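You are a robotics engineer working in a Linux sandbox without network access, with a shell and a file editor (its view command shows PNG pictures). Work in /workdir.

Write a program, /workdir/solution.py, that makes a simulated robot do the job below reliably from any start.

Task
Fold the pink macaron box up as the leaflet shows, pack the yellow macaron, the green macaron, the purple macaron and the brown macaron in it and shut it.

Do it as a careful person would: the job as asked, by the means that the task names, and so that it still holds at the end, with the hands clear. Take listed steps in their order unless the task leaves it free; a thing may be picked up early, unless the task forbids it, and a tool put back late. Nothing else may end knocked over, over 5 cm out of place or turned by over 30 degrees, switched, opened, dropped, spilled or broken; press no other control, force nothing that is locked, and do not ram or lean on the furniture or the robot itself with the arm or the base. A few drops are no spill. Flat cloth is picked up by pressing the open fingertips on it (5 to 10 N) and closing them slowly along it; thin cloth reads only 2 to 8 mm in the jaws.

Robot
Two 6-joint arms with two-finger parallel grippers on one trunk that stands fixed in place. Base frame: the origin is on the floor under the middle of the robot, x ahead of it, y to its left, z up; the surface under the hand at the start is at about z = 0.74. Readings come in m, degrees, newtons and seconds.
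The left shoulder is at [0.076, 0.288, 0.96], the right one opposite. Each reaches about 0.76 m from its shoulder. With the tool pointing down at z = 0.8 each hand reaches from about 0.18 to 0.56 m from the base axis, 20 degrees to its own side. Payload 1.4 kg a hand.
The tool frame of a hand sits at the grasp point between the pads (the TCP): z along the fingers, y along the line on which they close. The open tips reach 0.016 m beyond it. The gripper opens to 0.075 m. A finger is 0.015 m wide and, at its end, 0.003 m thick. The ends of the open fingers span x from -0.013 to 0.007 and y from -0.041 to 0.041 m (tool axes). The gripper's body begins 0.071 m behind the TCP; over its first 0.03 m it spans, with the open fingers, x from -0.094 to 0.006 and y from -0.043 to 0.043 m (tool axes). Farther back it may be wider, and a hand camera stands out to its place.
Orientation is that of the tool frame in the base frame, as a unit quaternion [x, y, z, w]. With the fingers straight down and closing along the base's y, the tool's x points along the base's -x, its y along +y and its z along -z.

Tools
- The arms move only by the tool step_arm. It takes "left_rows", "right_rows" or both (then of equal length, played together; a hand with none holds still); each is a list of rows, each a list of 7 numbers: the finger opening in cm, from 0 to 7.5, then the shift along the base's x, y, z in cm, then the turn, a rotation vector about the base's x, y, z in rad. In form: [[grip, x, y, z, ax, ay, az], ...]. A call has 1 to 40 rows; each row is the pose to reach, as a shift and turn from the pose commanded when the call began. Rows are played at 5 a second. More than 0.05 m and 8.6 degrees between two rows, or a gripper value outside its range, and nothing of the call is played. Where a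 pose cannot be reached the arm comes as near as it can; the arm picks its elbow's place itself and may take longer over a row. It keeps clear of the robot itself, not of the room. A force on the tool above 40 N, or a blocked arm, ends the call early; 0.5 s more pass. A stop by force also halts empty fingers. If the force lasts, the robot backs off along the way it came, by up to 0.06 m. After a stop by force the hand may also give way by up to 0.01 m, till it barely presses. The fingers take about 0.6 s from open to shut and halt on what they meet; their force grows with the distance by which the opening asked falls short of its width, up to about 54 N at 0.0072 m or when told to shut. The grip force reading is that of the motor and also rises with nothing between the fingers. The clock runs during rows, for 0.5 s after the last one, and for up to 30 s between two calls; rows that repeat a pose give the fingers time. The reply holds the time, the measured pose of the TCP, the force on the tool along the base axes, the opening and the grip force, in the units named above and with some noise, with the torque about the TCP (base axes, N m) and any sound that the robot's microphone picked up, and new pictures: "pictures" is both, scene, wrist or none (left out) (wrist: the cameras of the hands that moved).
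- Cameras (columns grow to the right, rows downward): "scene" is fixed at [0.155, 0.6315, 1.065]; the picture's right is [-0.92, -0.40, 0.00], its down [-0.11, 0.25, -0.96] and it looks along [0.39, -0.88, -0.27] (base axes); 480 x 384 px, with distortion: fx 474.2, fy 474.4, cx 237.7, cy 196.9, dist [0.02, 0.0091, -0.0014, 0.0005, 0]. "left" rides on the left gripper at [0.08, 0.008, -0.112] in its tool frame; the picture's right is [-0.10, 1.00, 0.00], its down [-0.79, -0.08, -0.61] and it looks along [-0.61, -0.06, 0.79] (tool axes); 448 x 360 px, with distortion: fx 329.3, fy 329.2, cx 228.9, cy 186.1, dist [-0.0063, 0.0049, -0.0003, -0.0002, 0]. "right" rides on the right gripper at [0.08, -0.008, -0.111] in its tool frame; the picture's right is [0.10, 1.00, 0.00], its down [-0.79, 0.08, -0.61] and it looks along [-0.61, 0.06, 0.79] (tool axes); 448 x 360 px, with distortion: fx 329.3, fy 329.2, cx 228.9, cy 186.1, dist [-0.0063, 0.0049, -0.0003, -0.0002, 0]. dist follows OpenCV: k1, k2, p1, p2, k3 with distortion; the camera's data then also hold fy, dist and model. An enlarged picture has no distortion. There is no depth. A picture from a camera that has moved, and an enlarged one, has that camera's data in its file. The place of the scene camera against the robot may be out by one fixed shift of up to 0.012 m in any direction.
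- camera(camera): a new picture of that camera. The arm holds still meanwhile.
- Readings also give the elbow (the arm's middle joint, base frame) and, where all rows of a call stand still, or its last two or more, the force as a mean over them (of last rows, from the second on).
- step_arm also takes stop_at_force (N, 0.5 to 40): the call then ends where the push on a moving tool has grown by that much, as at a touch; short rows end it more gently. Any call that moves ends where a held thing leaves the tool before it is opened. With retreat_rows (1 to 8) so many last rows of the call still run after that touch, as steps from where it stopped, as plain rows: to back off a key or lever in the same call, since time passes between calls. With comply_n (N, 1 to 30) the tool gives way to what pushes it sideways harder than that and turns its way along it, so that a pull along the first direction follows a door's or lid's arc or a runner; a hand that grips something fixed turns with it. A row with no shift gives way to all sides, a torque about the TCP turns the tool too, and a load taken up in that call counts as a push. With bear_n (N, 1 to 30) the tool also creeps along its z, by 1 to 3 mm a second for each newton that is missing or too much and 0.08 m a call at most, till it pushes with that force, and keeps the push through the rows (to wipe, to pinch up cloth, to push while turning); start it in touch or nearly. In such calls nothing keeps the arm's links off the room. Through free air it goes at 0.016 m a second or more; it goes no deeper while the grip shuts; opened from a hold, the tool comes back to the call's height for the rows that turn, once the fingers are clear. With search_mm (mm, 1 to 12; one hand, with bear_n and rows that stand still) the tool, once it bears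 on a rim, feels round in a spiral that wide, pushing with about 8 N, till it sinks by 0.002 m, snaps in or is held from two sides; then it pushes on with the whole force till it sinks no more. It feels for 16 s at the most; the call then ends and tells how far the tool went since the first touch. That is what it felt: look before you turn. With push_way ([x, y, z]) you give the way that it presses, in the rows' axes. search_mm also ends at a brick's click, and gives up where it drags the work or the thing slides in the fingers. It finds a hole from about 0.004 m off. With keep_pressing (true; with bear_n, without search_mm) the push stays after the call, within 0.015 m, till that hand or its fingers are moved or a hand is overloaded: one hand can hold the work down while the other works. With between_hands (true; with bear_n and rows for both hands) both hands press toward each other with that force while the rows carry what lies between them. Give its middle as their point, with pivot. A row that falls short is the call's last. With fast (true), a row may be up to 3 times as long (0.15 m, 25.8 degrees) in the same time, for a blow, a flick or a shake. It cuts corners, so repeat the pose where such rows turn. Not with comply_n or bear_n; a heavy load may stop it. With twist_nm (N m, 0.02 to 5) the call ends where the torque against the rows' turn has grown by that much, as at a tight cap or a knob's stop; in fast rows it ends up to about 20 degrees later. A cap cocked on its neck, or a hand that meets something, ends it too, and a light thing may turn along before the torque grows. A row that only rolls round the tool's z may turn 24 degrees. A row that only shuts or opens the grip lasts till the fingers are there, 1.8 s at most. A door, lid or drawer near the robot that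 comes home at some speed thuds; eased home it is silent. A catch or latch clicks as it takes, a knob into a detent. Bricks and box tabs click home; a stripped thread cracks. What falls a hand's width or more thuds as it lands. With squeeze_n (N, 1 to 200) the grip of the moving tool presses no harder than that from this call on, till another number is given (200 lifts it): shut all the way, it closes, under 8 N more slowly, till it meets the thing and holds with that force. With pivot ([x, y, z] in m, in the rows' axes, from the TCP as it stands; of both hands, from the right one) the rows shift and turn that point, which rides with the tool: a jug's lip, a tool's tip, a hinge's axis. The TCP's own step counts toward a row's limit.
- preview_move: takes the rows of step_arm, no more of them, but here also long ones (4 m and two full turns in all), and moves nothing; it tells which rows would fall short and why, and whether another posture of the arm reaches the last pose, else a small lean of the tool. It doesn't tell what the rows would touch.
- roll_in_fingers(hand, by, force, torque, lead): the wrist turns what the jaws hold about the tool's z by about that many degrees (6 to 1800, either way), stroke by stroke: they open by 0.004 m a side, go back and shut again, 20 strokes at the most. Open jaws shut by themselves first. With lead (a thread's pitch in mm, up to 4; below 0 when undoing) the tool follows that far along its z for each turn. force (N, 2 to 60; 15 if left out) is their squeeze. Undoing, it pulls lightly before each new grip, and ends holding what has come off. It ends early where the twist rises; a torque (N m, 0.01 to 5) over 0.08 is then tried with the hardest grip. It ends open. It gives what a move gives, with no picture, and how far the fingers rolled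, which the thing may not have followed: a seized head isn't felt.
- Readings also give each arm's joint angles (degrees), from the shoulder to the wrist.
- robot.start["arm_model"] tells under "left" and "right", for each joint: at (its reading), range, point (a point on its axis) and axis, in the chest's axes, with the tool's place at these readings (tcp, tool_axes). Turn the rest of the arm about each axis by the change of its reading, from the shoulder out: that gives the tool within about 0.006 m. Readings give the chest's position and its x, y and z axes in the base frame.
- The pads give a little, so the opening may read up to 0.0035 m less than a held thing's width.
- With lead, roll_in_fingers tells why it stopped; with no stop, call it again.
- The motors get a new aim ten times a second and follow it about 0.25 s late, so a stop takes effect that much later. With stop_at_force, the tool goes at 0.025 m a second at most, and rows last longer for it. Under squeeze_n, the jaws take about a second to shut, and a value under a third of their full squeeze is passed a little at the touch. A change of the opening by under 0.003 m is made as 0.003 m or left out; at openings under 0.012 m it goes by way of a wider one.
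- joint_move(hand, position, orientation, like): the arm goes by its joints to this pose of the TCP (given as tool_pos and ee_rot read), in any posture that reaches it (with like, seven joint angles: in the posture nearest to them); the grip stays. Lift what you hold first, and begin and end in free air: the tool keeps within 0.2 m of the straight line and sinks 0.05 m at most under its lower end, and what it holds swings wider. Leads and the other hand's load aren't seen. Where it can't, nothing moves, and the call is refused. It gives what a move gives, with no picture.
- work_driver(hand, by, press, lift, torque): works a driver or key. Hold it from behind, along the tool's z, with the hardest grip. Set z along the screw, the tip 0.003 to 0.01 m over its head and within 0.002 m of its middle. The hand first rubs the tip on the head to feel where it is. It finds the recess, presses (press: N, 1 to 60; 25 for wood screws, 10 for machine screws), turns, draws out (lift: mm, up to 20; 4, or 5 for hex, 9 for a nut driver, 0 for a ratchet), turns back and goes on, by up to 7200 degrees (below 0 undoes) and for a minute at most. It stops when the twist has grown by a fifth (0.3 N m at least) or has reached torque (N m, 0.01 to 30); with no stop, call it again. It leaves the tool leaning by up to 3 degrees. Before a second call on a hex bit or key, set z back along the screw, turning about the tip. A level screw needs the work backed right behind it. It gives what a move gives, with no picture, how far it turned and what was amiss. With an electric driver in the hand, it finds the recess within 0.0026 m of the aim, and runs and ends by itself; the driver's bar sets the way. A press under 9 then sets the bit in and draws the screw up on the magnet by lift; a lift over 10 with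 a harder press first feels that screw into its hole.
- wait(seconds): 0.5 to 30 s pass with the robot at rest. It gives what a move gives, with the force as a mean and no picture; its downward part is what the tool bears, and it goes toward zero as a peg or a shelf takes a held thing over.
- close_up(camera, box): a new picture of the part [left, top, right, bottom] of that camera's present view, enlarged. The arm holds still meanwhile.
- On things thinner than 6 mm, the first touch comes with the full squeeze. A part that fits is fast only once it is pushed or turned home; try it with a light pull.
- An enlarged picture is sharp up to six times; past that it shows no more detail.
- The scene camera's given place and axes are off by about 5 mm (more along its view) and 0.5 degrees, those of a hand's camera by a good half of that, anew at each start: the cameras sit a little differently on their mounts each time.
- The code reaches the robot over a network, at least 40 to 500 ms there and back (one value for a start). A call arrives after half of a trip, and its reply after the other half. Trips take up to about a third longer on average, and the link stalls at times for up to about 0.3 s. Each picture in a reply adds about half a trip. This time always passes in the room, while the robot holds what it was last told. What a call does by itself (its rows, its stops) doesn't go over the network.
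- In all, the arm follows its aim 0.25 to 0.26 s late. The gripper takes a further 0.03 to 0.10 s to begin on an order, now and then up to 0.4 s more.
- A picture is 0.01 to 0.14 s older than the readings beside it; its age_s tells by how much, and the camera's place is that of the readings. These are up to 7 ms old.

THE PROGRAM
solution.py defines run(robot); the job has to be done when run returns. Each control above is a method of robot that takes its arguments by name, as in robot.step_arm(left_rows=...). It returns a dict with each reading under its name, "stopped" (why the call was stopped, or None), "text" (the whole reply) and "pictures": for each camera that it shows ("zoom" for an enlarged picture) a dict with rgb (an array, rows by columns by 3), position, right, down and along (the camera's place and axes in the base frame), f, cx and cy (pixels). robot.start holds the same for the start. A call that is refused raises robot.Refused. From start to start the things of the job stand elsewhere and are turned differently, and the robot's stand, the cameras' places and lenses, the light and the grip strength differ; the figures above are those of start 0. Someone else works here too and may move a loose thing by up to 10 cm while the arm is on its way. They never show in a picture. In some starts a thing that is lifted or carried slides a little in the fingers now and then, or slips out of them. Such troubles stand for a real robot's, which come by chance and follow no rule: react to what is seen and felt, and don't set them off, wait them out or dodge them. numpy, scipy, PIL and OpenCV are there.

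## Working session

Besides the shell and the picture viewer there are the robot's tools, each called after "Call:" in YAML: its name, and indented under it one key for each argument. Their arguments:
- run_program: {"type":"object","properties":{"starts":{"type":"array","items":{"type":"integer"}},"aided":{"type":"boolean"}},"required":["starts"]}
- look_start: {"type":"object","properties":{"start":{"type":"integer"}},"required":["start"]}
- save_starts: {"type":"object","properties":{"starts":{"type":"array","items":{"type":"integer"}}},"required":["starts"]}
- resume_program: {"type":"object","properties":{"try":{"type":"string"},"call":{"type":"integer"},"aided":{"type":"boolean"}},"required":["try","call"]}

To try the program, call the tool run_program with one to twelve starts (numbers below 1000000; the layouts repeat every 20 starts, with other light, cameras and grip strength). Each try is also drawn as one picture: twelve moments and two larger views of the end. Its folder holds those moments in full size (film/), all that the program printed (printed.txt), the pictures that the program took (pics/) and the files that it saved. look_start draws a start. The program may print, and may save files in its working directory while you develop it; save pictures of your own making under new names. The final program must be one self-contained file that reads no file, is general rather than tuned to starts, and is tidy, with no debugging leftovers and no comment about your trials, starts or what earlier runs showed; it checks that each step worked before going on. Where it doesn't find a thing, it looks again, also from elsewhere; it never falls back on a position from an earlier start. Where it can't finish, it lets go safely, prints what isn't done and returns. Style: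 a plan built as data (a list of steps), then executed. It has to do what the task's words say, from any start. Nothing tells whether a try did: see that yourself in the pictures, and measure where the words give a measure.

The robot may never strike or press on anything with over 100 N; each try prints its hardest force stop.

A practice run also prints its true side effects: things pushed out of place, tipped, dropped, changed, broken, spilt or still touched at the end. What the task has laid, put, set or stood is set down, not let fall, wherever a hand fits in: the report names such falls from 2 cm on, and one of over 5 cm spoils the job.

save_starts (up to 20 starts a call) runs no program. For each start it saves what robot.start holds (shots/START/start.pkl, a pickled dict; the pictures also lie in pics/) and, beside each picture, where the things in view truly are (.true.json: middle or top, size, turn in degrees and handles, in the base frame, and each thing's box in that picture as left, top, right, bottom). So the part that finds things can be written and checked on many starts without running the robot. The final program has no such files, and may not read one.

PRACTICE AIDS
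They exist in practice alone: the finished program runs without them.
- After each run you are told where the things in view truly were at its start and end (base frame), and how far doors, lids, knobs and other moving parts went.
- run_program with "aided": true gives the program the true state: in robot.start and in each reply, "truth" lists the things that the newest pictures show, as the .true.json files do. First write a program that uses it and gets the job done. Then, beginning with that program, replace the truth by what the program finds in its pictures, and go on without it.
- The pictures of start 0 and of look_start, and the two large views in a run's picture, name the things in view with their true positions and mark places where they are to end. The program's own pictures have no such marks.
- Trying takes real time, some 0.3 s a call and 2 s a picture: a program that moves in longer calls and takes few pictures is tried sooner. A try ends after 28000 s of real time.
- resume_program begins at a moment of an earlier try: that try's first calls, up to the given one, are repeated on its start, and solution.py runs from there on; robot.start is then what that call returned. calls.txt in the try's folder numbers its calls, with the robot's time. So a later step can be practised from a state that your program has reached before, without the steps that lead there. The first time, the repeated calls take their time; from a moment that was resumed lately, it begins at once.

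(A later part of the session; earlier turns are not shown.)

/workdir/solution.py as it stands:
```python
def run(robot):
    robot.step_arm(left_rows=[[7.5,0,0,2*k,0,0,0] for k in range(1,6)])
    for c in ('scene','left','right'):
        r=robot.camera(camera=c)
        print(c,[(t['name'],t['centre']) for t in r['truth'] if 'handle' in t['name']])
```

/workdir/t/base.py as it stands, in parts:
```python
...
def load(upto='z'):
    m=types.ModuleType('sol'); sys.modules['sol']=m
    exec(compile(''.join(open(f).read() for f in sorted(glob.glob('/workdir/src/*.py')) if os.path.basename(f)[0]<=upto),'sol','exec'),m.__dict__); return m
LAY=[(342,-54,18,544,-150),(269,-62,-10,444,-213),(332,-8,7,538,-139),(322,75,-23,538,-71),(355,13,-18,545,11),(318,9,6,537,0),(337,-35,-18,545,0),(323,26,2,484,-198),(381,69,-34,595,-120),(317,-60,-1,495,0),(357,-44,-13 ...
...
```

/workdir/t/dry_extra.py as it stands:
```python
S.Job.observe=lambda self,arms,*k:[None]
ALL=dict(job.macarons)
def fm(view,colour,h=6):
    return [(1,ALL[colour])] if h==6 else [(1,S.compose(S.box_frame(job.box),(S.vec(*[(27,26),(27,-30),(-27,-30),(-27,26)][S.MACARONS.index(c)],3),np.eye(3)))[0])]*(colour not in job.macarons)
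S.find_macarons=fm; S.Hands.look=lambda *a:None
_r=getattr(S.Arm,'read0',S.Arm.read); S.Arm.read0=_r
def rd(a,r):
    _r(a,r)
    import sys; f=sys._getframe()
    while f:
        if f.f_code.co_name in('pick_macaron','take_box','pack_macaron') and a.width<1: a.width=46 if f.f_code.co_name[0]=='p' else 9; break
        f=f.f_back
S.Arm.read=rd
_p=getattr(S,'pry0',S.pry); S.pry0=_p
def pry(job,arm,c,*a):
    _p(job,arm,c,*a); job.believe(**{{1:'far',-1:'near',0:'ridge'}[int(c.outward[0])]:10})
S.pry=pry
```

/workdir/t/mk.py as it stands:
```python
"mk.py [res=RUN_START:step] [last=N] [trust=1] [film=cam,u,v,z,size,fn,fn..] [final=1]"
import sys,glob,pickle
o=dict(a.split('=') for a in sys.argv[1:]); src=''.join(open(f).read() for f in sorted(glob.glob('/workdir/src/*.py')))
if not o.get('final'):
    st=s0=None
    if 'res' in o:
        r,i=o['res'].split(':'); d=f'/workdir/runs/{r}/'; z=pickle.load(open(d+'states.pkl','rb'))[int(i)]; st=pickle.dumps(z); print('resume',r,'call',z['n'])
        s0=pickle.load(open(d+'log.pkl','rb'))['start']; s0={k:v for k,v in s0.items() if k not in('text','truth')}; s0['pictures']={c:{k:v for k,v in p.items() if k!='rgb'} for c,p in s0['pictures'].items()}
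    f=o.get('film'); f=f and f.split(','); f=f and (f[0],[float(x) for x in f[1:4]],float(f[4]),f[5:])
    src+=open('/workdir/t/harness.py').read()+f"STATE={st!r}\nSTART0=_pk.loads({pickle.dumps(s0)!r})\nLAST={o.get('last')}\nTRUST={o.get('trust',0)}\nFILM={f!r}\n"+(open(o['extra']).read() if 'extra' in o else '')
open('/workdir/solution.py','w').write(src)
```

```bash
cd /workdir/t; sed -i 's/S.MACARONS.index(c)/S.MACARONS.index(colour)/' dry_extra.py; python3 dry.py 1 9 14 16 > /tmp/dry_after.txt 2>&1; sed 's#/workdir/src#/tmp/src_v1#' base.py > /tmp/base.py; cp dry.py /tmp/dry.py; (cd /tmp; python3 dry.py 1 9 14 16 > /tmp/dry_before.txt 2>&1); diff <(tr '|' '\n' < /tmp/dry_before.txt) <(tr '|' '\n' < /tmp/dry_after.txt) | grep '^[<>]' | cut -c1-170
```

```text
<  13 seat_front cardl=3@steer:2 
<  14 raise_back elbowr=-4@raise_back:8 J4r=-8@raise_back:10 platr=-8@raise_back:10 lowr=-9@raise_back:10 
>  13 seat_front J4r=4@park:5 cardl=3@steer:2 
>  14 raise_back J4r=-8@raise_back:10 elbowr=-4@raise_back:8 platr=-8@raise_back:10 lowr=-9@raise_back:10 
<  23 pack_macaron J4l=3@park:5 cardl=4@set_down:11 
<  24 pack_macaron leafl=-51@park:5 J5l=1@park:5 J4r=2@park:5 cardr=4@set_down:8 
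>  23 pack_macaron J4l=3@park:5 cardl=4@set_down:9 
>  24 pack_macaron J4l=2@rise:4 J4r=2@park:5 cardr=4@set_down:8 
<  23 pack_macaron J4l=-2@park:5 cardl=4@set_down:9 J3l=0@set_down:11 
>  23 pack_macaron J4l=-2@park:5 cardl=3@set_down:9 
<  13 seat_front cardl=3@steer:2 
<  14 raise_back elbowr=-6@raise_back:8 J3r=4@raise_back:8 platr=-17@raise_back:10 J4r=-7@raise_back:10 lowr=-9@raise_back:10 
>  13 seat_front J4r=4@park:5 cardl=3@steer:2 
>  14 raise_back J4r=-7@raise_back:10 elbowr=-6@raise_back:8 J3r=4@raise_back:8 platr=-17@raise_back:10 lowr=-9@raise_back:10 
<  23 pack_macaron J4r=4@rise:4 cardl=4@set_down:11 
>  23 pack_macaron J4r=4@rise:4 cardl=2@set_down:9 
<  25 pack_macaron leafl=4@steer:2 
>  25 pack_macaron leafl=4@steer:2 cardl=4@set_down:9 
```

```bash
cd /workdir/t; python3 mk.py final=1; cd ..; python3 -m py_compile solution.py; awk 'length>120' solution.py | wc -l; diff /tmp/final_v1.py solution.py
```

```text
0
140a141
>             damping = (.1 + 150 * np.linalg.norm(miss[:3])) * np.eye(6)
142c143
<                 step = np.linalg.solve(jacobian.T @ jacobian + .1 * np.eye(6), jacobian.T @ miss)
---
>                 step = np.linalg.solve(jacobian.T @ jacobian + damping, jacobian.T @ miss)
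809c810
<         'near ears': (328, 108, 327, -6), 'front': (308, 108, 307, 0)}
---
>         'near ears': (328, 108, 327, -6), 'front': (308, 108, 307, 5)}
1577c1578
< SLOTS = [vec(u, v, 3) for us, vs in (((27, -27), (-30, 26)), ((34, -34, 0), (-30, 26, -2))) for u in us for v in vs]
---
> SLOT_GRIDS = ((27, -27), (-30, 26)), ((34, -34, 0), (-30, -2, 26))
1598a1600,1605
> def free_slot(job, arm):
>     """A place in the box that is clear of the macarons in it; each hand starts at the far end of its own side."""
>     slots = [vec(u, v, 3) for us, vs in SLOT_GRIDS for u in us for v in vs[::-arm.side]]
>     return max(slots, key=lambda slot: min([47] + [np.linalg.norm(slot - other) for other in job.packed.values()]))
> 
> 
1707,1708c1714,1716
<     source, target = job.macarons[colour], box_frame(job.box)[0]
<     arm = job.packer = min(job.arms, key=lambda arm: max(stretch(arm, source), stretch(arm, target) + 70))
---
>     origin, axes = box_frame(job.box)
>     arm = job.packer = min(job.arms, key=lambda arm: max(stretch(arm, job.macarons[colour]),
>                                                          stretch(arm, origin + axes @ free_slot(job, arm)) + 85))
1712c1720
<     slot = max(SLOTS, key=lambda slot: min([47] + [np.linalg.norm(slot - other) for other in job.packed.values()]))
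---
>     slot = free_slot(job, arm)
```

Call:
run_program:
  starts: [111,112,113,114,115,117,118,119,120,121,129,136]

```text
start 111: the program ran to its end; ended at 1413 s after 794 calls; force stops 0; side effects: none; picture: runs/107_start111/film.png
truly, at the start (base frame, m): pink macaron box middle [0.261, -0.013, 0.741], turned -173.0 degrees; macaron middle [0.489, 0.117, 0.757], turned 91.0 degrees; pink macaron box inside top [0.261, -0.014, 0.743], turned -173.0 degrees; macaron middle [0.491, 0.037, 0.757], turned 131.0 degrees; macaron middle [0.492, -0.043, 0.757], turned 171.0 degrees; macaron middle [0.493, -0.123, 0.757], turned -149.0 degrees; pink macaron box back wall middle [0.273, -0.113, 0.741], turned to -0.0 degrees (shut 90.0, open 0.0); pink macaron box left back ear middle [0.368, -0.101, 0.741], turned to 0.0 degrees (shut 90.0, open 0.0); pink macaron box left side middle [0.356, -0.002, 0.741], turned to -0.0 degrees (shut 90.0, open 0.0); pink macaron box lid middle [0.284, -0.208, 0.741], turned to 0.0 degrees (shut 90.0, open 0.0); pink macaron box left lid wing middle [0.369, -0.201, 0.741], turned to 0.0 degrees (shut 90.0, open 0.0); pink macaron box front wall middle [0.249, 0.087, 0.741], turned to -0.0 degrees (shut 90.0, open 0.0); pink macaron box wall top middle [0.246, 0.114, 0.741], turned to -0.0 degrees (shut 90.0, open 0.0); pink macaron box right lid wing middle [0.2, -0.221, 0.741], turned to 0.0 degrees (shut 90.0, open 0.0); pink macaron box inner wall middle [0.243, 0.141, 0.741], turned to 0.0 degrees (shut 90.0, open 0.0); pink macaron box left front ear middle [0.344, 0.1, 0.741], turned to -0.0 degrees (shut 90.0, open 0.0)
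truly, at the end (base frame, m): pink macaron box middle [0.341, 0.073, 0.741], turned 179.0 degrees; pink macaron box inside top [0.341, 0.072, 0.743], turned 179.0 degrees; pink macaron box wall top middle [0.342, 0.147, 0.79], turned to 90.5 degrees (shut 90.0, open 0.0); pink macaron box front wall middle [0.343, 0.15, 0.766], turned to 89.4 degrees (shut 90.0, open 0.0); pink macaron box inner wall middle [0.342, 0.143, 0.766], turned to 88.6 degrees (shut 90.0, open 0.0); pink macaron box right front ear middle [0.3, 0.147, 0.766], turned to 89.6 degrees (shut 90.0, open 0.0); pink macaron box lid flap middle [0.342, 0.139, 0.763], turned to 84.6 degrees (shut 90.0, open 0.0); pink macaron box lid middle [0.341, 0.066, 0.786], turned to 95.0 degrees (shut 90.0, open 0.0); pink macaron box right side middle [0.27, 0.075, 0.766], turned to 90.0 degrees (shut 90.0, open 0.0); pink macaron box right lid wing middle [0.276, 0.07, 0.768], turned to 95.2 degrees (shut 90.0, open 0.0); pink macaron box left lid wing middle [0.407, 0.068, 0.768], turned to 95.1 degrees (shut 90.0, open 0.0); pink macaron box left side middle [0.413, 0.072, 0.766], turned to 89.8 degrees (shut 90.0, open 0.0); pink macaron box back wall middle [0.34, -0.004, 0.766], turned to 87.6 degrees (shut 90.0, open 0.0); pink macaron box right back ear middle [0.296, 0.001, 0.765], turned to 89.4 degrees (shut 90.0, open 0.0); ribbed ring middle [0.375, 0.395, 0.747], turned -90.0 degrees; beaded ring middle [0.28, 0.395, 0.745], turned -90.0 degrees
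truly, parts that move: pink macaron box back wall turns from 90 (shut) to 0 (open) degrees: -0 at the start, -1.4 to 90.5 on the way, 87.6 at the end; pink macaron box left back ear turns from 90 (shut) to 0 (open) degrees: 0 at the start, -75.9 to 168.3 on the way, 89.4 at the end; pink macaron box left side turns from 90 (shut) to 0 (open) degrees: -0 at the start, -0 to 160.3 on the way, 89.8 at the end; pink macaron box lid turns from 90 (shut) to 0 (open) degrees: 0 at the start, -0.9 to 95 on the way, 95 at the end; pink macaron box left lid wing turns from 90 (shut) to 0 (open) degrees: 0 at the start, 0 to 172 on the way, 95.1 at the end; pink macaron box front wall turns from 90 (shut) to 0 (open) degrees: -0 at the start, -0.1 to 90.5 on the way, 89.4 at the end; pink macaron box wall top turns from 90 (shut) to 0 (open) degrees: -0 at the start, -0 to 100.3 on the way, 90.5 at the end; pink macaron box right lid wing turns from 90 (shut) to 0 (open) degrees: 0 at the start, 0 to 172 on the way, 95.2 at the end
fold the far side up: a pose was out of reach
The box is folded, packed and shut.

start 112: the program ran to its end; ended at 1634 s after 736 calls; force stops 0; side effects: none; picture: runs/107_start112/film.png
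truly, at the start (base frame, m): pink macaron box middle [0.391, 0.002, 0.741], turned 163.0 degrees; macaron middle [0.586, 0.148, 0.757], turned 91.0 degrees; pink macaron box inside top [0.39, 0.001, 0.743], turned 163.0 degrees; macaron middle [0.588, 0.068, 0.757], turned 131.0 degrees; macaron middle [0.59, -0.012, 0.757], turned 171.0 degrees; macaron middle [0.591, -0.092, 0.757], turned -149.0 degrees; pink macaron box right front ear middle [0.329, 0.128, 0.741], turned to -0.0 degrees (shut 90.0, open 0.0); pink macaron box right side middle [0.299, 0.03, 0.741], turned to -0.0 degrees (shut 90.0, open 0.0); pink macaron box front wall middle [0.42, 0.099, 0.741], turned to -0.0 degrees (shut 90.0, open 0.0); pink macaron box lid middle [0.335, -0.186, 0.741], turned to -0.0 degrees (shut 90.0, open 0.0); pink macaron box wall top middle [0.428, 0.125, 0.741], turned to -0.0 degrees (shut 90.0, open 0.0); pink macaron box right lid wing middle [0.252, -0.164, 0.741], turned to 0.0 degrees (shut 90.0, open 0.0); pink macaron box inner wall middle [0.435, 0.151, 0.741], turned to 0.0 degrees (shut 90.0, open 0.0); pink macaron box back wall middle [0.362, -0.094, 0.741], turned to -0.0 degrees (shut 90.0, open 0.0); pink macaron box right back ear middle [0.271, -0.066, 0.741], turned to 0.0 degrees (shut 90.0, open 0.0); pink macaron box lid flap middle [0.308, -0.273, 0.741], turned to 0.0 degrees (shut 90.0, open 0.0)
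truly, at the end (base frame, m): pink macaron box middle [0.341, 0.068, 0.741], turned -180.0 degrees; pink macaron box inside top [0.341, 0.066, 0.743], turned -180.0 degrees; pink macaron box wall top middle [0.341, 0.142, 0.79], turned to 90.2 degrees (shut 90.0, open 0.0); pink macaron box front wall middle [0.341, 0.145, 0.766], turned to 89.4 degrees (shut 90.0, open 0.0); pink macaron box inner wall middle [0.341, 0.138, 0.766], turned to 88.9 degrees (shut 90.0, open 0.0); pink macaron box lid flap middle [0.341, 0.133, 0.763], turned to 84.6 degrees (shut 90.0, open 0.0); pink macaron box lid middle [0.341, 0.061, 0.786], turned to 95.0 degrees (shut 90.0, open 0.0); pink macaron box right lid wing middle [0.277, 0.063, 0.768], turned to 98.0 degrees (shut 90.0, open 0.0); pink macaron box right side middle [0.27, 0.067, 0.766], turned to 91.2 degrees (shut 90.0, open 0.0); pink macaron box left lid wing middle [0.406, 0.064, 0.768], turned to 98.3 degrees (shut 90.0, open 0.0); pink macaron box left side middle [0.413, 0.069, 0.766], turned to 89.8 degrees (shut 90.0, open 0.0); pink macaron box back wall middle [0.342, -0.01, 0.766], turned to 87.6 degrees (shut 90.0, open 0.0); pink macaron box right back ear middle [0.298, -0.006, 0.765], turned to 89.5 degrees (shut 90.0, open 0.0); beaded ring middle [0.38, 0.395, 0.745], turned -90.0 degrees; ribbed ring middle [0.475, 0.395, 0.747], turned -90.0 degrees; spacer ring middle [0.38, 0.485, 0.745], turned -90.0 degrees
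truly, parts that move: pink macaron box right front ear turns from 90 (shut) to 0 (open) degrees: -0 at the start, -78 to 166.9 on the way, 89.6 at the end; pink macaron box right side turns from 90 (shut) to 0 (open) degrees: -0 at the start, -0 to 160.8 on the way, 91.2 at the end; pink macaron box front wall turns from 90 (shut) to 0 (open) degrees: -0 at the start, -0.1 to 90.5 on the way, 89.4 at the end; pink macaron box lid turns from 90 (shut) to 0 (open) degrees: -0 at the start, -1.6 to 95 on the way, 95 at the end; pink macaron box wall top turns from 90 (shut) to 0 (open) degrees: -0 at the start, -0 to 110.7 on the way, 90.2 at the end; pink macaron box right lid wing turns from 90 (shut) to 0 (open) degrees: 0 at the start, 0 to 172 on the way, 98 at the end; pink macaron box inner wall turns from 90 (shut) to 0 (open) degrees: 0 at the start, -6 to 113 on the way, 88.9 at the end; pink macaron box back wall turns from 90 (shut) to 0 (open) degrees: -0 at the start, -1.4 to 90.5 on the way, 87.6 at the end
The box is folded, packed and shut.

start 113: the program ran to its end; ended at 1526 s after 809 calls; force stops 0; side effects: none; picture: runs/107_start113/film.png
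truly, at the start (base frame, m): pink macaron box middle [0.274, 0.037, 0.741], turned 159.0 degrees; macaron middle [0.495, 0.194, 0.757], turned 88.0 degrees; pink macaron box inside top [0.273, 0.035, 0.743], turned 159.0 degrees; macaron middle [0.493, 0.114, 0.757], turned 128.0 degrees; macaron middle [0.49, 0.034, 0.757], turned 168.0 degrees; macaron middle [0.488, -0.046, 0.757], turned -152.0 degrees; pink macaron box inner wall middle [0.329, 0.182, 0.741], turned to 0.0 degrees (shut 90.0, open 0.0); pink macaron box wall top middle [0.32, 0.157, 0.741], turned to -0.0 degrees (shut 90.0, open 0.0); pink macaron box front wall middle [0.31, 0.131, 0.741], turned to -0.0 degrees (shut 90.0, open 0.0); pink macaron box back wall middle [0.238, -0.057, 0.741], turned to -0.0 degrees (shut 90.0, open 0.0); pink macaron box right front ear middle [0.221, 0.167, 0.741], turned to -0.0 degrees (shut 90.0, open 0.0); pink macaron box left back ear middle [0.327, -0.091, 0.741], turned to 0.0 degrees (shut 90.0, open 0.0); pink macaron box lid middle [0.204, -0.146, 0.741], turned to -0.0 degrees (shut 90.0, open 0.0); pink macaron box left front ear middle [0.4, 0.098, 0.741], turned to -0.0 degrees (shut 90.0, open 0.0); pink macaron box left side middle [0.363, 0.003, 0.741], turned to -0.0 degrees (shut 90.0, open 0.0); beaded ring middle [0.28, 0.395, 0.745], turned -90.0 degrees
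truly, at the end (base frame, m): pink macaron box middle [0.337, 0.075, 0.741], turned 179.0 degrees; pink macaron box inside top [0.337, 0.073, 0.743], turned 179.0 degrees; pink macaron box wall top middle [0.338, 0.149, 0.789], turned to 91.3 degrees (shut 90.0, open 0.0); pink macaron box front wall middle [0.338, 0.152, 0.766], turned to 89.4 degrees (shut 90.0, open 0.0); pink macaron box inner wall middle [0.338, 0.145, 0.766], turned to 87.8 degrees (shut 90.0, open 0.0); pink macaron box lid flap middle [0.338, 0.14, 0.764], turned to 84.9 degrees (shut 90.0, open 0.0); pink macaron box lid middle [0.337, 0.068, 0.787], turned to 94.8 degrees (shut 90.0, open 0.0); pink macaron box right lid wing middle [0.272, 0.071, 0.768], turned to 96.0 degrees (shut 90.0, open 0.0); pink macaron box right side middle [0.266, 0.076, 0.766], turned to 91.1 degrees (shut 90.0, open 0.0); pink macaron box left lid wing middle [0.402, 0.07, 0.768], turned to 96.2 degrees (shut 90.0, open 0.0); pink macaron box left side middle [0.409, 0.074, 0.766], turned to 89.8 degrees (shut 90.0, open 0.0); pink macaron box back wall middle [0.336, -0.002, 0.766], turned to 87.6 degrees (shut 90.0, open 0.0); pink macaron box right back ear middle [0.292, 0.002, 0.765], turned to 89.5 degrees (shut 90.0, open 0.0); ribbed ring middle [0.375, 0.395, 0.747], turned -90.0 degrees; long plate middle [0.491, 0.074, 0.743], turned -92.0 degrees; roller handle middle [0.47, 0.395, 0.767], turned -90.0 degrees
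truly, parts that move: pink macaron box inner wall turns from 90 (shut) to 0 (open) degrees: 0 at the start, -3.4 to 110.3 on the way, 87.8 at the end; pink macaron box wall top turns from 90 (shut) to 0 (open) degrees: -0 at the start, -0 to 108.2 on the way, 91.3 at the end; pink macaron box front wall turns from 90 (shut) to 0 (open) degrees: -0 at the start, -0.1 to 90.5 on the way, 89.4 at the end; pink macaron box back wall turns from 90 (shut) to 0 (open) degrees: -0 at the start, -1.4 to 90.5 on the way, 87.6 at the end; pink macaron box right front ear turns from 90 (shut) to 0 (open) degrees: -0 at the start, -78.3 to 166.5 on the way, 89.6 at the end; pink macaron box left back ear turns from 90 (shut) to 0 (open) degrees: 0 at the start, -78.4 to 167.4 on the way, 89.4 at the end; pink macaron box lid turns from 90 (shut) to 0 (open) degrees: -0 at the start, -1.3 to 94.8 on the way, 94.8 at the end; pink macaron box left front ear turns from 90 (shut) to 0 (open) degrees: -0 at the start, -78.4 to 165.5 on the way, 89.6 at the end
The box is folded, packed and shut.

start 114: the program ran to its end; ended at 1363 s after 737 calls; force stops 0; side effects: none; picture: runs/107_start114/film.png
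truly, at the start (base frame, m): pink macaron box middle [0.384, 0.032, 0.741], turned -162.0 degrees; macaron middle [0.595, 0.07, 0.757], turned 90.0 degrees; pink macaron box inside top [0.385, 0.03, 0.743], turned -162.0 degrees; macaron middle [0.595, -0.01, 0.757], turned 130.0 degrees; macaron middle [0.595, -0.09, 0.757], turned 170.0 degrees; macaron middle [0.595, -0.17, 0.757], turned -150.0 degrees; pink macaron box right lid wing middle [0.363, -0.184, 0.741], turned to 0.0 degrees (shut 90.0, open 0.0); pink macaron box front wall middle [0.354, 0.128, 0.741], turned to -0.0 degrees (shut 90.0, open 0.0); pink macaron box right front ear middle [0.262, 0.101, 0.741], turned to -0.0 degrees (shut 90.0, open 0.0); pink macaron box wall top middle [0.345, 0.154, 0.741], turned to -0.0 degrees (shut 90.0, open 0.0); pink macaron box inner wall middle [0.337, 0.18, 0.741], turned to 0.0 degrees (shut 90.0, open 0.0); pink macaron box right side middle [0.293, 0.003, 0.741], turned to -0.0 degrees (shut 90.0, open 0.0); pink macaron box right back ear middle [0.323, -0.092, 0.741], turned to 0.0 degrees (shut 90.0, open 0.0); pink macaron box lid middle [0.443, -0.155, 0.741], turned to 0.0 degrees (shut 90.0, open 0.0); pink macaron box lid flap middle [0.47, -0.242, 0.741], turned to 0.0 degrees (shut 90.0, open 0.0); pink macaron box left front ear middle [0.444, 0.158, 0.741], turned to -0.0 degrees (shut 90.0, open 0.0)
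truly, at the end (base frame, m): pink macaron box middle [0.347, 0.081, 0.741], turned -180.0 degrees; pink macaron box wall top middle [0.347, 0.154, 0.79], turned to 89.6 degrees (shut 90.0, open 0.0); pink macaron box front wall middle [0.347, 0.158, 0.766], turned to 89.4 degrees (shut 90.0, open 0.0); pink macaron box lid flap middle [0.347, 0.146, 0.765], turned to 85.4 degrees (shut 90.0, open 0.0); pink macaron box lid middle [0.347, 0.074, 0.787], turned to 94.3 degrees (shut 90.0, open 0.0); pink macaron box right lid wing middle [0.281, 0.076, 0.769], turned to 94.3 degrees (shut 90.0, open 0.0); pink macaron box right side middle [0.276, 0.081, 0.766], turned to 91.0 degrees (shut 90.0, open 0.0); pink macaron box left lid wing middle [0.412, 0.076, 0.769], turned to 95.6 degrees (shut 90.0, open 0.0); pink macaron box left side middle [0.419, 0.081, 0.766], turned to 89.7 degrees (shut 90.0, open 0.0); pink macaron box back wall middle [0.347, 0.003, 0.766], turned to 87.5 degrees (shut 90.0, open 0.0); beaded ring middle [0.38, 0.345, 0.745], turned -90.0 degrees; ribbed ring middle [0.475, 0.345, 0.747], turned -90.0 degrees; roller handle middle [0.57, 0.345, 0.767], turned -90.0 degrees; long plate middle [0.595, -0.05, 0.743], turned -90.0 degrees; leaflet middle [0.748, -0.036, 0.873], turned -90.0 degrees
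truly, parts that move: pink macaron box right lid wing turns from 90 (shut) to 0 (open) degrees: 0 at the start, 0 to 172 on the way, 94.3 at the end; pink macaron box front wall turns from 90 (shut) to 0 (open) degrees: -0 at the start, -0.1 to 90.5 on the way, 89.4 at the end; pink macaron box right front ear turns from 90 (shut) to 0 (open) degrees: -0 at the start, -78.8 to 166.9 on the way, 89.6 at the end; pink macaron box wall top turns from 90 (shut) to 0 (open) degrees: -0 at the start, -0 to 98.5 on the way, 89.6 at the end; pink macaron box inner wall turns from 90 (shut) to 0 (open) degrees: 0 at the start, -3.9 to 110 on the way, 89.6 at the end; pink macaron box right side turns from 90 (shut) to 0 (open) degrees: -0 at the start, -0 to 161.2 on the way, 91 at the end; pink macaron box right back ear turns from 90 (shut) to 0 (open) degrees: 0 at the start, -78.8 to 163.6 on the way, 89.5 at the end; pink macaron box lid turns from 90 (shut) to 0 (open) degrees: 0 at the start, -1.7 to 94.3 on the way, 94.3 at the end
pack the brown macaron: the brown macaron is not where it was
The box is folded, packed and shut.

start 115: the program ran to its end; ended at 1680 s after 938 calls; force stops 0; side effects: none; picture: runs/107_start115/film.png
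truly, at the start (base frame, m): pink macaron box middle [0.303, 0.136, 0.741], turned -175.0 degrees; macaron middle [0.488, 0.111, 0.757], turned 87.0 degrees; pink macaron box inside top [0.304, 0.134, 0.743], turned -175.0 degrees; macaron middle [0.484, 0.031, 0.757], turned 127.0 degrees; macaron middle [0.479, -0.049, 0.757], turned 167.0 degrees; macaron middle [0.475, -0.129, 0.757], turned -153.0 degrees; pink macaron box front wall middle [0.294, 0.236, 0.741], turned to -0.0 degrees (shut 90.0, open 0.0); pink macaron box wall top middle [0.291, 0.264, 0.741], turned to -0.0 degrees (shut 90.0, open 0.0); pink macaron box left front ear middle [0.389, 0.247, 0.741], turned to -0.0 degrees (shut 90.0, open 0.0); pink macaron box inner wall middle [0.289, 0.29, 0.741], turned to 0.0 degrees (shut 90.0, open 0.0); pink macaron box left side middle [0.399, 0.145, 0.741], turned to -0.0 degrees (shut 90.0, open 0.0); ribbed ring middle [0.375, 0.395, 0.747], turned -90.0 degrees; beaded ring middle [0.28, 0.395, 0.745], turned -90.0 degrees; roller handle middle [0.47, 0.395, 0.767], turned -90.0 degrees; pink macaron box back wall middle [0.313, 0.036, 0.741], turned to -0.0 degrees (shut 90.0, open 0.0); pink macaron box left back ear middle [0.408, 0.045, 0.741], turned to 0.0 degrees (shut 90.0, open 0.0)
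truly, at the end (base frame, m): pink macaron box middle [0.333, 0.07, 0.741], turned -180.0 degrees; pink macaron box inside top [0.333, 0.068, 0.743], turned -180.0 degrees; pink macaron box wall top middle [0.333, 0.143, 0.789], turned to 91.6 degrees (shut 90.0, open 0.0); pink macaron box front wall middle [0.333, 0.146, 0.766], turned to 89.4 degrees (shut 90.0, open 0.0); pink macaron box right front ear middle [0.291, 0.143, 0.766], turned to 89.6 degrees (shut 90.0, open 0.0); pink macaron box inner wall middle [0.333, 0.139, 0.766], turned to 87.5 degrees (shut 90.0, open 0.0); pink macaron box lid flap middle [0.333, 0.135, 0.763], turned to 84.6 degrees (shut 90.0, open 0.0); pink macaron box lid middle [0.334, 0.062, 0.786], turned to 95.1 degrees (shut 90.0, open 0.0); pink macaron box right side middle [0.262, 0.069, 0.766], turned to 89.7 degrees (shut 90.0, open 0.0); pink macaron box right lid wing middle [0.268, 0.064, 0.768], turned to 94.1 degrees (shut 90.0, open 0.0); pink macaron box left lid wing middle [0.399, 0.065, 0.768], turned to 95.0 degrees (shut 90.0, open 0.0); pink macaron box left side middle [0.405, 0.07, 0.766], turned to 89.7 degrees (shut 90.0, open 0.0); pink macaron box back wall middle [0.334, -0.008, 0.766], turned to 87.6 degrees (shut 90.0, open 0.0); pink macaron box right back ear middle [0.289, -0.004, 0.766], turned to 89.4 degrees (shut 90.0, open 0.0); beaded ring middle [0.28, 0.395, 0.745], turned -90.0 degrees; ribbed ring middle [0.375, 0.395, 0.747], turned -90.0 degrees
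truly, parts that move: pink macaron box front wall turns from 90 (shut) to 0 (open) degrees: -0 at the start, -0.1 to 90.6 on the way, 89.4 at the end; pink macaron box wall top turns from 90 (shut) to 0 (open) degrees: -0 at the start, -0 to 113.9 on the way, 91.6 at the end; pink macaron box left front ear turns from 90 (shut) to 0 (open) degrees: -0 at the start, -77 to 166.1 on the way, 89.6 at the end; pink macaron box inner wall turns from 90 (shut) to 0 (open) degrees: 0 at the start, -3.9 to 110.2 on the way, 87.5 at the end; pink macaron box left side turns from 90 (shut) to 0 (open) degrees: -0 at the start, -0 to 160.6 on the way, 89.7 at the end; pink macaron box back wall turns from 90 (shut) to 0 (open) degrees: -0 at the start, -1.4 to 90.5 on the way, 87.6 at the end; pink macaron box left back ear turns from 90 (shut) to 0 (open) degrees: 0 at the start, -76.9 to 162.8 on the way, 89.4 at the end; pink macaron box lid flap turns from 90 (shut) to 0 (open) degrees: 0 at the start, -14.3 to 128.7 on the way, 84.6 at the end
The box is folded, packed and shut.

start 117: the program ran to its end; ended at 1392 s after 786 calls; force stops 0; side effects: none; picture: runs/107_start117/film.png
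truly, at the start (base frame, m): pink macaron box middle [0.297, 0.052, 0.741], turned 170.0 degrees; macaron middle [0.491, 0.051, 0.757], turned 87.0 degrees; pink macaron box inside top [0.297, 0.05, 0.743], turned 170.0 degrees; macaron middle [0.487, -0.029, 0.757], turned 127.0 degrees; macaron middle [0.483, -0.109, 0.757], turned 167.0 degrees; macaron middle [0.479, -0.189, 0.757], turned -153.0 degrees; pink macaron box front wall middle [0.315, 0.151, 0.741], turned to -0.0 degrees (shut 90.0, open 0.0); pink macaron box wall top middle [0.319, 0.178, 0.741], turned to -0.0 degrees (shut 90.0, open 0.0); pink macaron box left side middle [0.391, 0.035, 0.741], turned to -0.0 degrees (shut 90.0, open 0.0); pink macaron box left front ear middle [0.409, 0.136, 0.741], turned to -0.0 degrees (shut 90.0, open 0.0); pink macaron box inner wall middle [0.324, 0.204, 0.741], turned to 0.0 degrees (shut 90.0, open 0.0); pink macaron box back wall middle [0.279, -0.048, 0.741], turned to -0.0 degrees (shut 90.0, open 0.0); pink macaron box left back ear middle [0.373, -0.064, 0.741], turned to 0.0 degrees (shut 90.0, open 0.0); long plate middle [0.485, -0.069, 0.743], turned -93.0 degrees; beaded ring middle [0.28, 0.345, 0.745], turned -90.0 degrees; ribbed ring middle [0.375, 0.345, 0.747], turned -90.0 degrees
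truly, at the end (base frame, m): pink macaron box middle [0.338, 0.071, 0.741], turned -179.0 degrees; pink macaron box inside top [0.338, 0.07, 0.743], turned -179.0 degrees; pink macaron box wall top middle [0.337, 0.145, 0.789], turned to 91.5 degrees (shut 90.0, open 0.0); pink macaron box front wall middle [0.337, 0.148, 0.766], turned to 89.4 degrees (shut 90.0, open 0.0); pink macaron box right front ear middle [0.295, 0.144, 0.766], turned to 89.6 degrees (shut 90.0, open 0.0); pink macaron box inner wall middle [0.337, 0.141, 0.766], turned to 87.7 degrees (shut 90.0, open 0.0); pink macaron box lid flap middle [0.337, 0.137, 0.763], turned to 84.6 degrees (shut 90.0, open 0.0); pink macaron box lid middle [0.338, 0.064, 0.786], turned to 95.1 degrees (shut 90.0, open 0.0); pink macaron box right side middle [0.266, 0.071, 0.766], turned to 89.7 degrees (shut 90.0, open 0.0); pink macaron box right lid wing middle [0.273, 0.066, 0.768], turned to 96.4 degrees (shut 90.0, open 0.0); pink macaron box left lid wing middle [0.403, 0.067, 0.768], turned to 96.9 degrees (shut 90.0, open 0.0); pink macaron box left side middle [0.41, 0.072, 0.766], turned to 89.7 degrees (shut 90.0, open 0.0); pink macaron box back wall middle [0.339, -0.006, 0.766], turned to 87.6 degrees (shut 90.0, open 0.0); pink macaron box right back ear middle [0.294, -0.003, 0.766], turned to 89.4 degrees (shut 90.0, open 0.0); beaded ring middle [0.28, 0.345, 0.745], turned -90.0 degrees; ribbed ring middle [0.375, 0.345, 0.747], turned -90.0 degrees
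truly, parts that move: pink macaron box front wall turns from 90 (shut) to 0 (open) degrees: -0 at the start, -0.1 to 90.5 on the way, 89.4 at the end; pink macaron box wall top turns from 90 (shut) to 0 (open) degrees: -0 at the start, -0 to 112.6 on the way, 91.5 at the end; pink macaron box left side turns from 90 (shut) to 0 (open) degrees: -0 at the start, -0 to 160.9 on the way, 89.7 at the end; pink macaron box left front ear turns from 90 (shut) to 0 (open) degrees: -0 at the start, -78 to 166.2 on the way, 89.6 at the end; pink macaron box inner wall turns from 90 (shut) to 0 (open) degrees: 0 at the start, -3 to 110.4 on the way, 87.7 at the end; pink macaron box back wall turns from 90 (shut) to 0 (open) degrees: -0 at the start, -1.3 to 90.5 on the way, 87.6 at the end; pink macaron box left back ear turns from 90 (shut) to 0 (open) degrees: 0 at the start, -78 to 168.3 on the way, 89.4 at the end; pink macaron box lid flap turns from 90 (shut) to 0 (open) degrees: 0 at the start, -13.5 to 128.7 on the way, 84.6 at the end
The box is folded, packed and shut.

start 118: the program ran to its end; ended at 1357 s after 762 calls; force stops 0; side effects: none; picture: runs/107_start118/film.png
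truly, at the start (base frame, m): pink macaron box middle [0.273, 0.04, 0.741], turned -178.0 degrees; macaron middle [0.491, 0.175, 0.757], turned 88.0 degrees; pink macaron box inside top [0.273, 0.038, 0.743], turned -178.0 degrees; macaron middle [0.489, 0.095, 0.757], turned 128.0 degrees; macaron middle [0.486, 0.015, 0.757], turned 168.0 degrees; macaron middle [0.483, -0.065, 0.757], turned -152.0 degrees; pink macaron box left front ear middle [0.365, 0.146, 0.741], turned to -0.0 degrees (shut 90.0, open 0.0); pink macaron box back wall middle [0.277, -0.061, 0.741], turned to -0.0 degrees (shut 90.0, open 0.0); pink macaron box left back ear middle [0.372, -0.057, 0.741], turned to 0.0 degrees (shut 90.0, open 0.0); pink macaron box lid middle [0.28, -0.156, 0.741], turned to 0.0 degrees (shut 90.0, open 0.0); pink macaron box left lid wing middle [0.366, -0.156, 0.741], turned to 0.0 degrees (shut 90.0, open 0.0); pink macaron box wall top middle [0.269, 0.168, 0.741], turned to -0.0 degrees (shut 90.0, open 0.0); pink macaron box front wall middle [0.27, 0.141, 0.741], turned to -0.0 degrees (shut 90.0, open 0.0); pink macaron box inner wall middle [0.268, 0.195, 0.741], turned to 0.0 degrees (shut 90.0, open 0.0); pink macaron box left side middle [0.369, 0.044, 0.741], turned to -0.0 degrees (shut 90.0, open 0.0); pink macaron box right back ear middle [0.181, -0.063, 0.741], turned to 0.0 degrees (shut 90.0, open 0.0)
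truly, at the end (base frame, m): pink macaron box middle [0.337, 0.072, 0.741], turned 180.0 degrees; pink macaron box inside top [0.337, 0.07, 0.743], turned 180.0 degrees; pink macaron box wall top middle [0.337, 0.146, 0.789], turned to 90.6 degrees (shut 90.0, open 0.0); pink macaron box front wall middle [0.337, 0.149, 0.766], turned to 89.4 degrees (shut 90.0, open 0.0); pink macaron box right front ear middle [0.295, 0.146, 0.765], turned to 89.6 degrees (shut 90.0, open 0.0); pink macaron box inner wall middle [0.337, 0.142, 0.766], turned to 88.6 degrees (shut 90.0, open 0.0); pink macaron box lid flap middle [0.337, 0.137, 0.763], turned to 84.6 degrees (shut 90.0, open 0.0); pink macaron box lid middle [0.337, 0.065, 0.786], turned to 95.1 degrees (shut 90.0, open 0.0); pink macaron box right side middle [0.265, 0.072, 0.766], turned to 90.3 degrees (shut 90.0, open 0.0); pink macaron box right lid wing middle [0.271, 0.067, 0.768], turned to 95.4 degrees (shut 90.0, open 0.0); pink macaron box left lid wing middle [0.402, 0.067, 0.768], turned to 95.5 degrees (shut 90.0, open 0.0); pink macaron box left side middle [0.408, 0.072, 0.766], turned to 89.8 degrees (shut 90.0, open 0.0); pink macaron box back wall middle [0.336, -0.006, 0.766], turned to 87.6 degrees (shut 90.0, open 0.0); pink macaron box right back ear middle [0.292, -0.001, 0.765], turned to 89.4 degrees (shut 90.0, open 0.0); long plate middle [0.487, 0.055, 0.743], turned -92.0 degrees; beaded ring middle [0.28, 0.445, 0.745], turned -90.0 degrees
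truly, parts that move: pink macaron box left front ear turns from 90 (shut) to 0 (open) degrees: -0 at the start, -77.6 to 166.7 on the way, 89.6 at the end; pink macaron box back wall turns from 90 (shut) to 0 (open) degrees: -0 at the start, -1.4 to 90.5 on the way, 87.6 at the end; pink macaron box left back ear turns from 90 (shut) to 0 (open) degrees: 0 at the start, -77.6 to 166.4 on the way, 89.4 at the end; pink macaron box lid turns from 90 (shut) to 0 (open) degrees: 0 at the start, -1.9 to 95.1 on the way, 95.1 at the end; pink macaron box left lid wing turns from 90 (shut) to 0 (open) degrees: 0 at the start, -1 to 172 on the way, 95.5 at the end; pink macaron box wall top turns from 90 (shut) to 0 (open) degrees: -0 at the start, -0 to 109.6 on the way, 90.6 at the end; pink macaron box front wall turns from 90 (shut) to 0 (open) degrees: -0 at the start, -0.1 to 90.5 on the way, 89.4 at the end; pink macaron box inner wall turns from 90 (shut) to 0 (open) degrees: 0 at the start, -4.1 to 111.3 on the way, 88.6 at the end
The box is folded, packed and shut.

start 119: the program ran to its end; ended at 1398 s after 767 calls; force stops 0; side effects: none; picture: runs/107_start119/film.png
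truly, at the start (base frame, m): pink macaron box middle [0.273, 0.046, 0.741], turned 157.0 degrees; macaron middle [0.495, 0.17, 0.757], turned 90.0 degrees; pink macaron box inside top [0.272, 0.045, 0.743], turned 157.0 degrees; macaron middle [0.495, 0.09, 0.757], turned 130.0 degrees; macaron middle [0.495, 0.01, 0.757], turned 170.0 degrees; macaron middle [0.495, -0.07, 0.757], turned -150.0 degrees; pink macaron box left back ear middle [0.321, -0.084, 0.741], turned to 0.0 degrees (shut 90.0, open 0.0); pink macaron box inner wall middle [0.335, 0.189, 0.741], turned to 0.0 degrees (shut 90.0, open 0.0); pink macaron box wall top middle [0.324, 0.164, 0.741], turned to -0.0 degrees (shut 90.0, open 0.0); pink macaron box front wall middle [0.313, 0.139, 0.741], turned to -0.0 degrees (shut 90.0, open 0.0); pink macaron box left lid wing middle [0.272, -0.17, 0.741], turned to 0.0 degrees (shut 90.0, open 0.0); pink macaron box left side middle [0.361, 0.008, 0.741], turned to -0.0 degrees (shut 90.0, open 0.0); pink macaron box back wall middle [0.233, -0.046, 0.741], turned to -0.0 degrees (shut 90.0, open 0.0); pink macaron box right front ear middle [0.226, 0.178, 0.741], turned to -0.0 degrees (shut 90.0, open 0.0); pink macaron box left front ear middle [0.401, 0.102, 0.741], turned to -0.0 degrees (shut 90.0, open 0.0); pink macaron box lid middle [0.195, -0.134, 0.741], turned to -0.0 degrees (shut 90.0, open 0.0)
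truly, at the end (base frame, m): pink macaron box middle [0.342, 0.075, 0.741], turned -180.0 degrees; pink macaron box inside top [0.342, 0.073, 0.743], turned -180.0 degrees; pink macaron box wall top middle [0.342, 0.149, 0.789], turned to 91.0 degrees (shut 90.0, open 0.0); pink macaron box front wall middle [0.342, 0.152, 0.766], turned to 89.4 degrees (shut 90.0, open 0.0); pink macaron box right front ear middle [0.3, 0.148, 0.766], turned to 89.6 degrees (shut 90.0, open 0.0); pink macaron box inner wall middle [0.342, 0.145, 0.766], turned to 88.2 degrees (shut 90.0, open 0.0); pink macaron box lid flap middle [0.342, 0.14, 0.763], turned to 84.6 degrees (shut 90.0, open 0.0); pink macaron box lid middle [0.343, 0.068, 0.786], turned to 95.1 degrees (shut 90.0, open 0.0); pink macaron box right side middle [0.271, 0.075, 0.766], turned to 89.9 degrees (shut 90.0, open 0.0); pink macaron box right lid wing middle [0.277, 0.07, 0.768], turned to 95.5 degrees (shut 90.0, open 0.0); pink macaron box left lid wing middle [0.407, 0.071, 0.768], turned to 97.1 degrees (shut 90.0, open 0.0); pink macaron box left side middle [0.414, 0.075, 0.766], turned to 89.8 degrees (shut 90.0, open 0.0); pink macaron box back wall middle [0.343, -0.003, 0.766], turned to 87.6 degrees (shut 90.0, open 0.0); pink macaron box right back ear middle [0.298, 0.001, 0.765], turned to 89.4 degrees (shut 90.0, open 0.0); long plate middle [0.495, 0.05, 0.743], turned -90.0 degrees; beaded ring middle [0.28, 0.445, 0.745], turned -90.0 degrees
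truly, parts that move: pink macaron box left back ear turns from 90 (shut) to 0 (open) degrees: 0 at the start, -74.9 to 166.4 on the way, 89.4 at the end; pink macaron box inner wall turns from 90 (shut) to 0 (open) degrees: 0 at the start, -3.7 to 111 on the way, 88.2 at the end; pink macaron box wall top turns from 90 (shut) to 0 (open) degrees: -0 at the start, -0 to 111.9 on the way, 91 at the end; pink macaron box front wall turns from 90 (shut) to 0 (open) degrees: -0 at the start, -0.2 to 90.5 on the way, 89.4 at the end; pink macaron box left lid wing turns from 90 (shut) to 0 (open) degrees: 0 at the start, -0.1 to 172 on the way, 97.1 at the end; pink macaron box left side turns from 90 (shut) to 0 (open) degrees: -0 at the start, -0 to 160 on the way, 89.8 at the end; pink macaron box back wall turns from 90 (shut) to 0 (open) degrees: -0 at the start, -1.4 to 90.5 on the way, 87.6 at the end; pink macaron box right front ear turns from 90 (shut) to 0 (open) degrees: -0 at the start, -76.6 to 167.9 on the way, 89.6 at the end
The box is folded, packed and shut.

start 120: the program ran to its end; ended at 1285 s after 666 calls; force stops 0; side effects: none; picture: runs/107_start120/film.png
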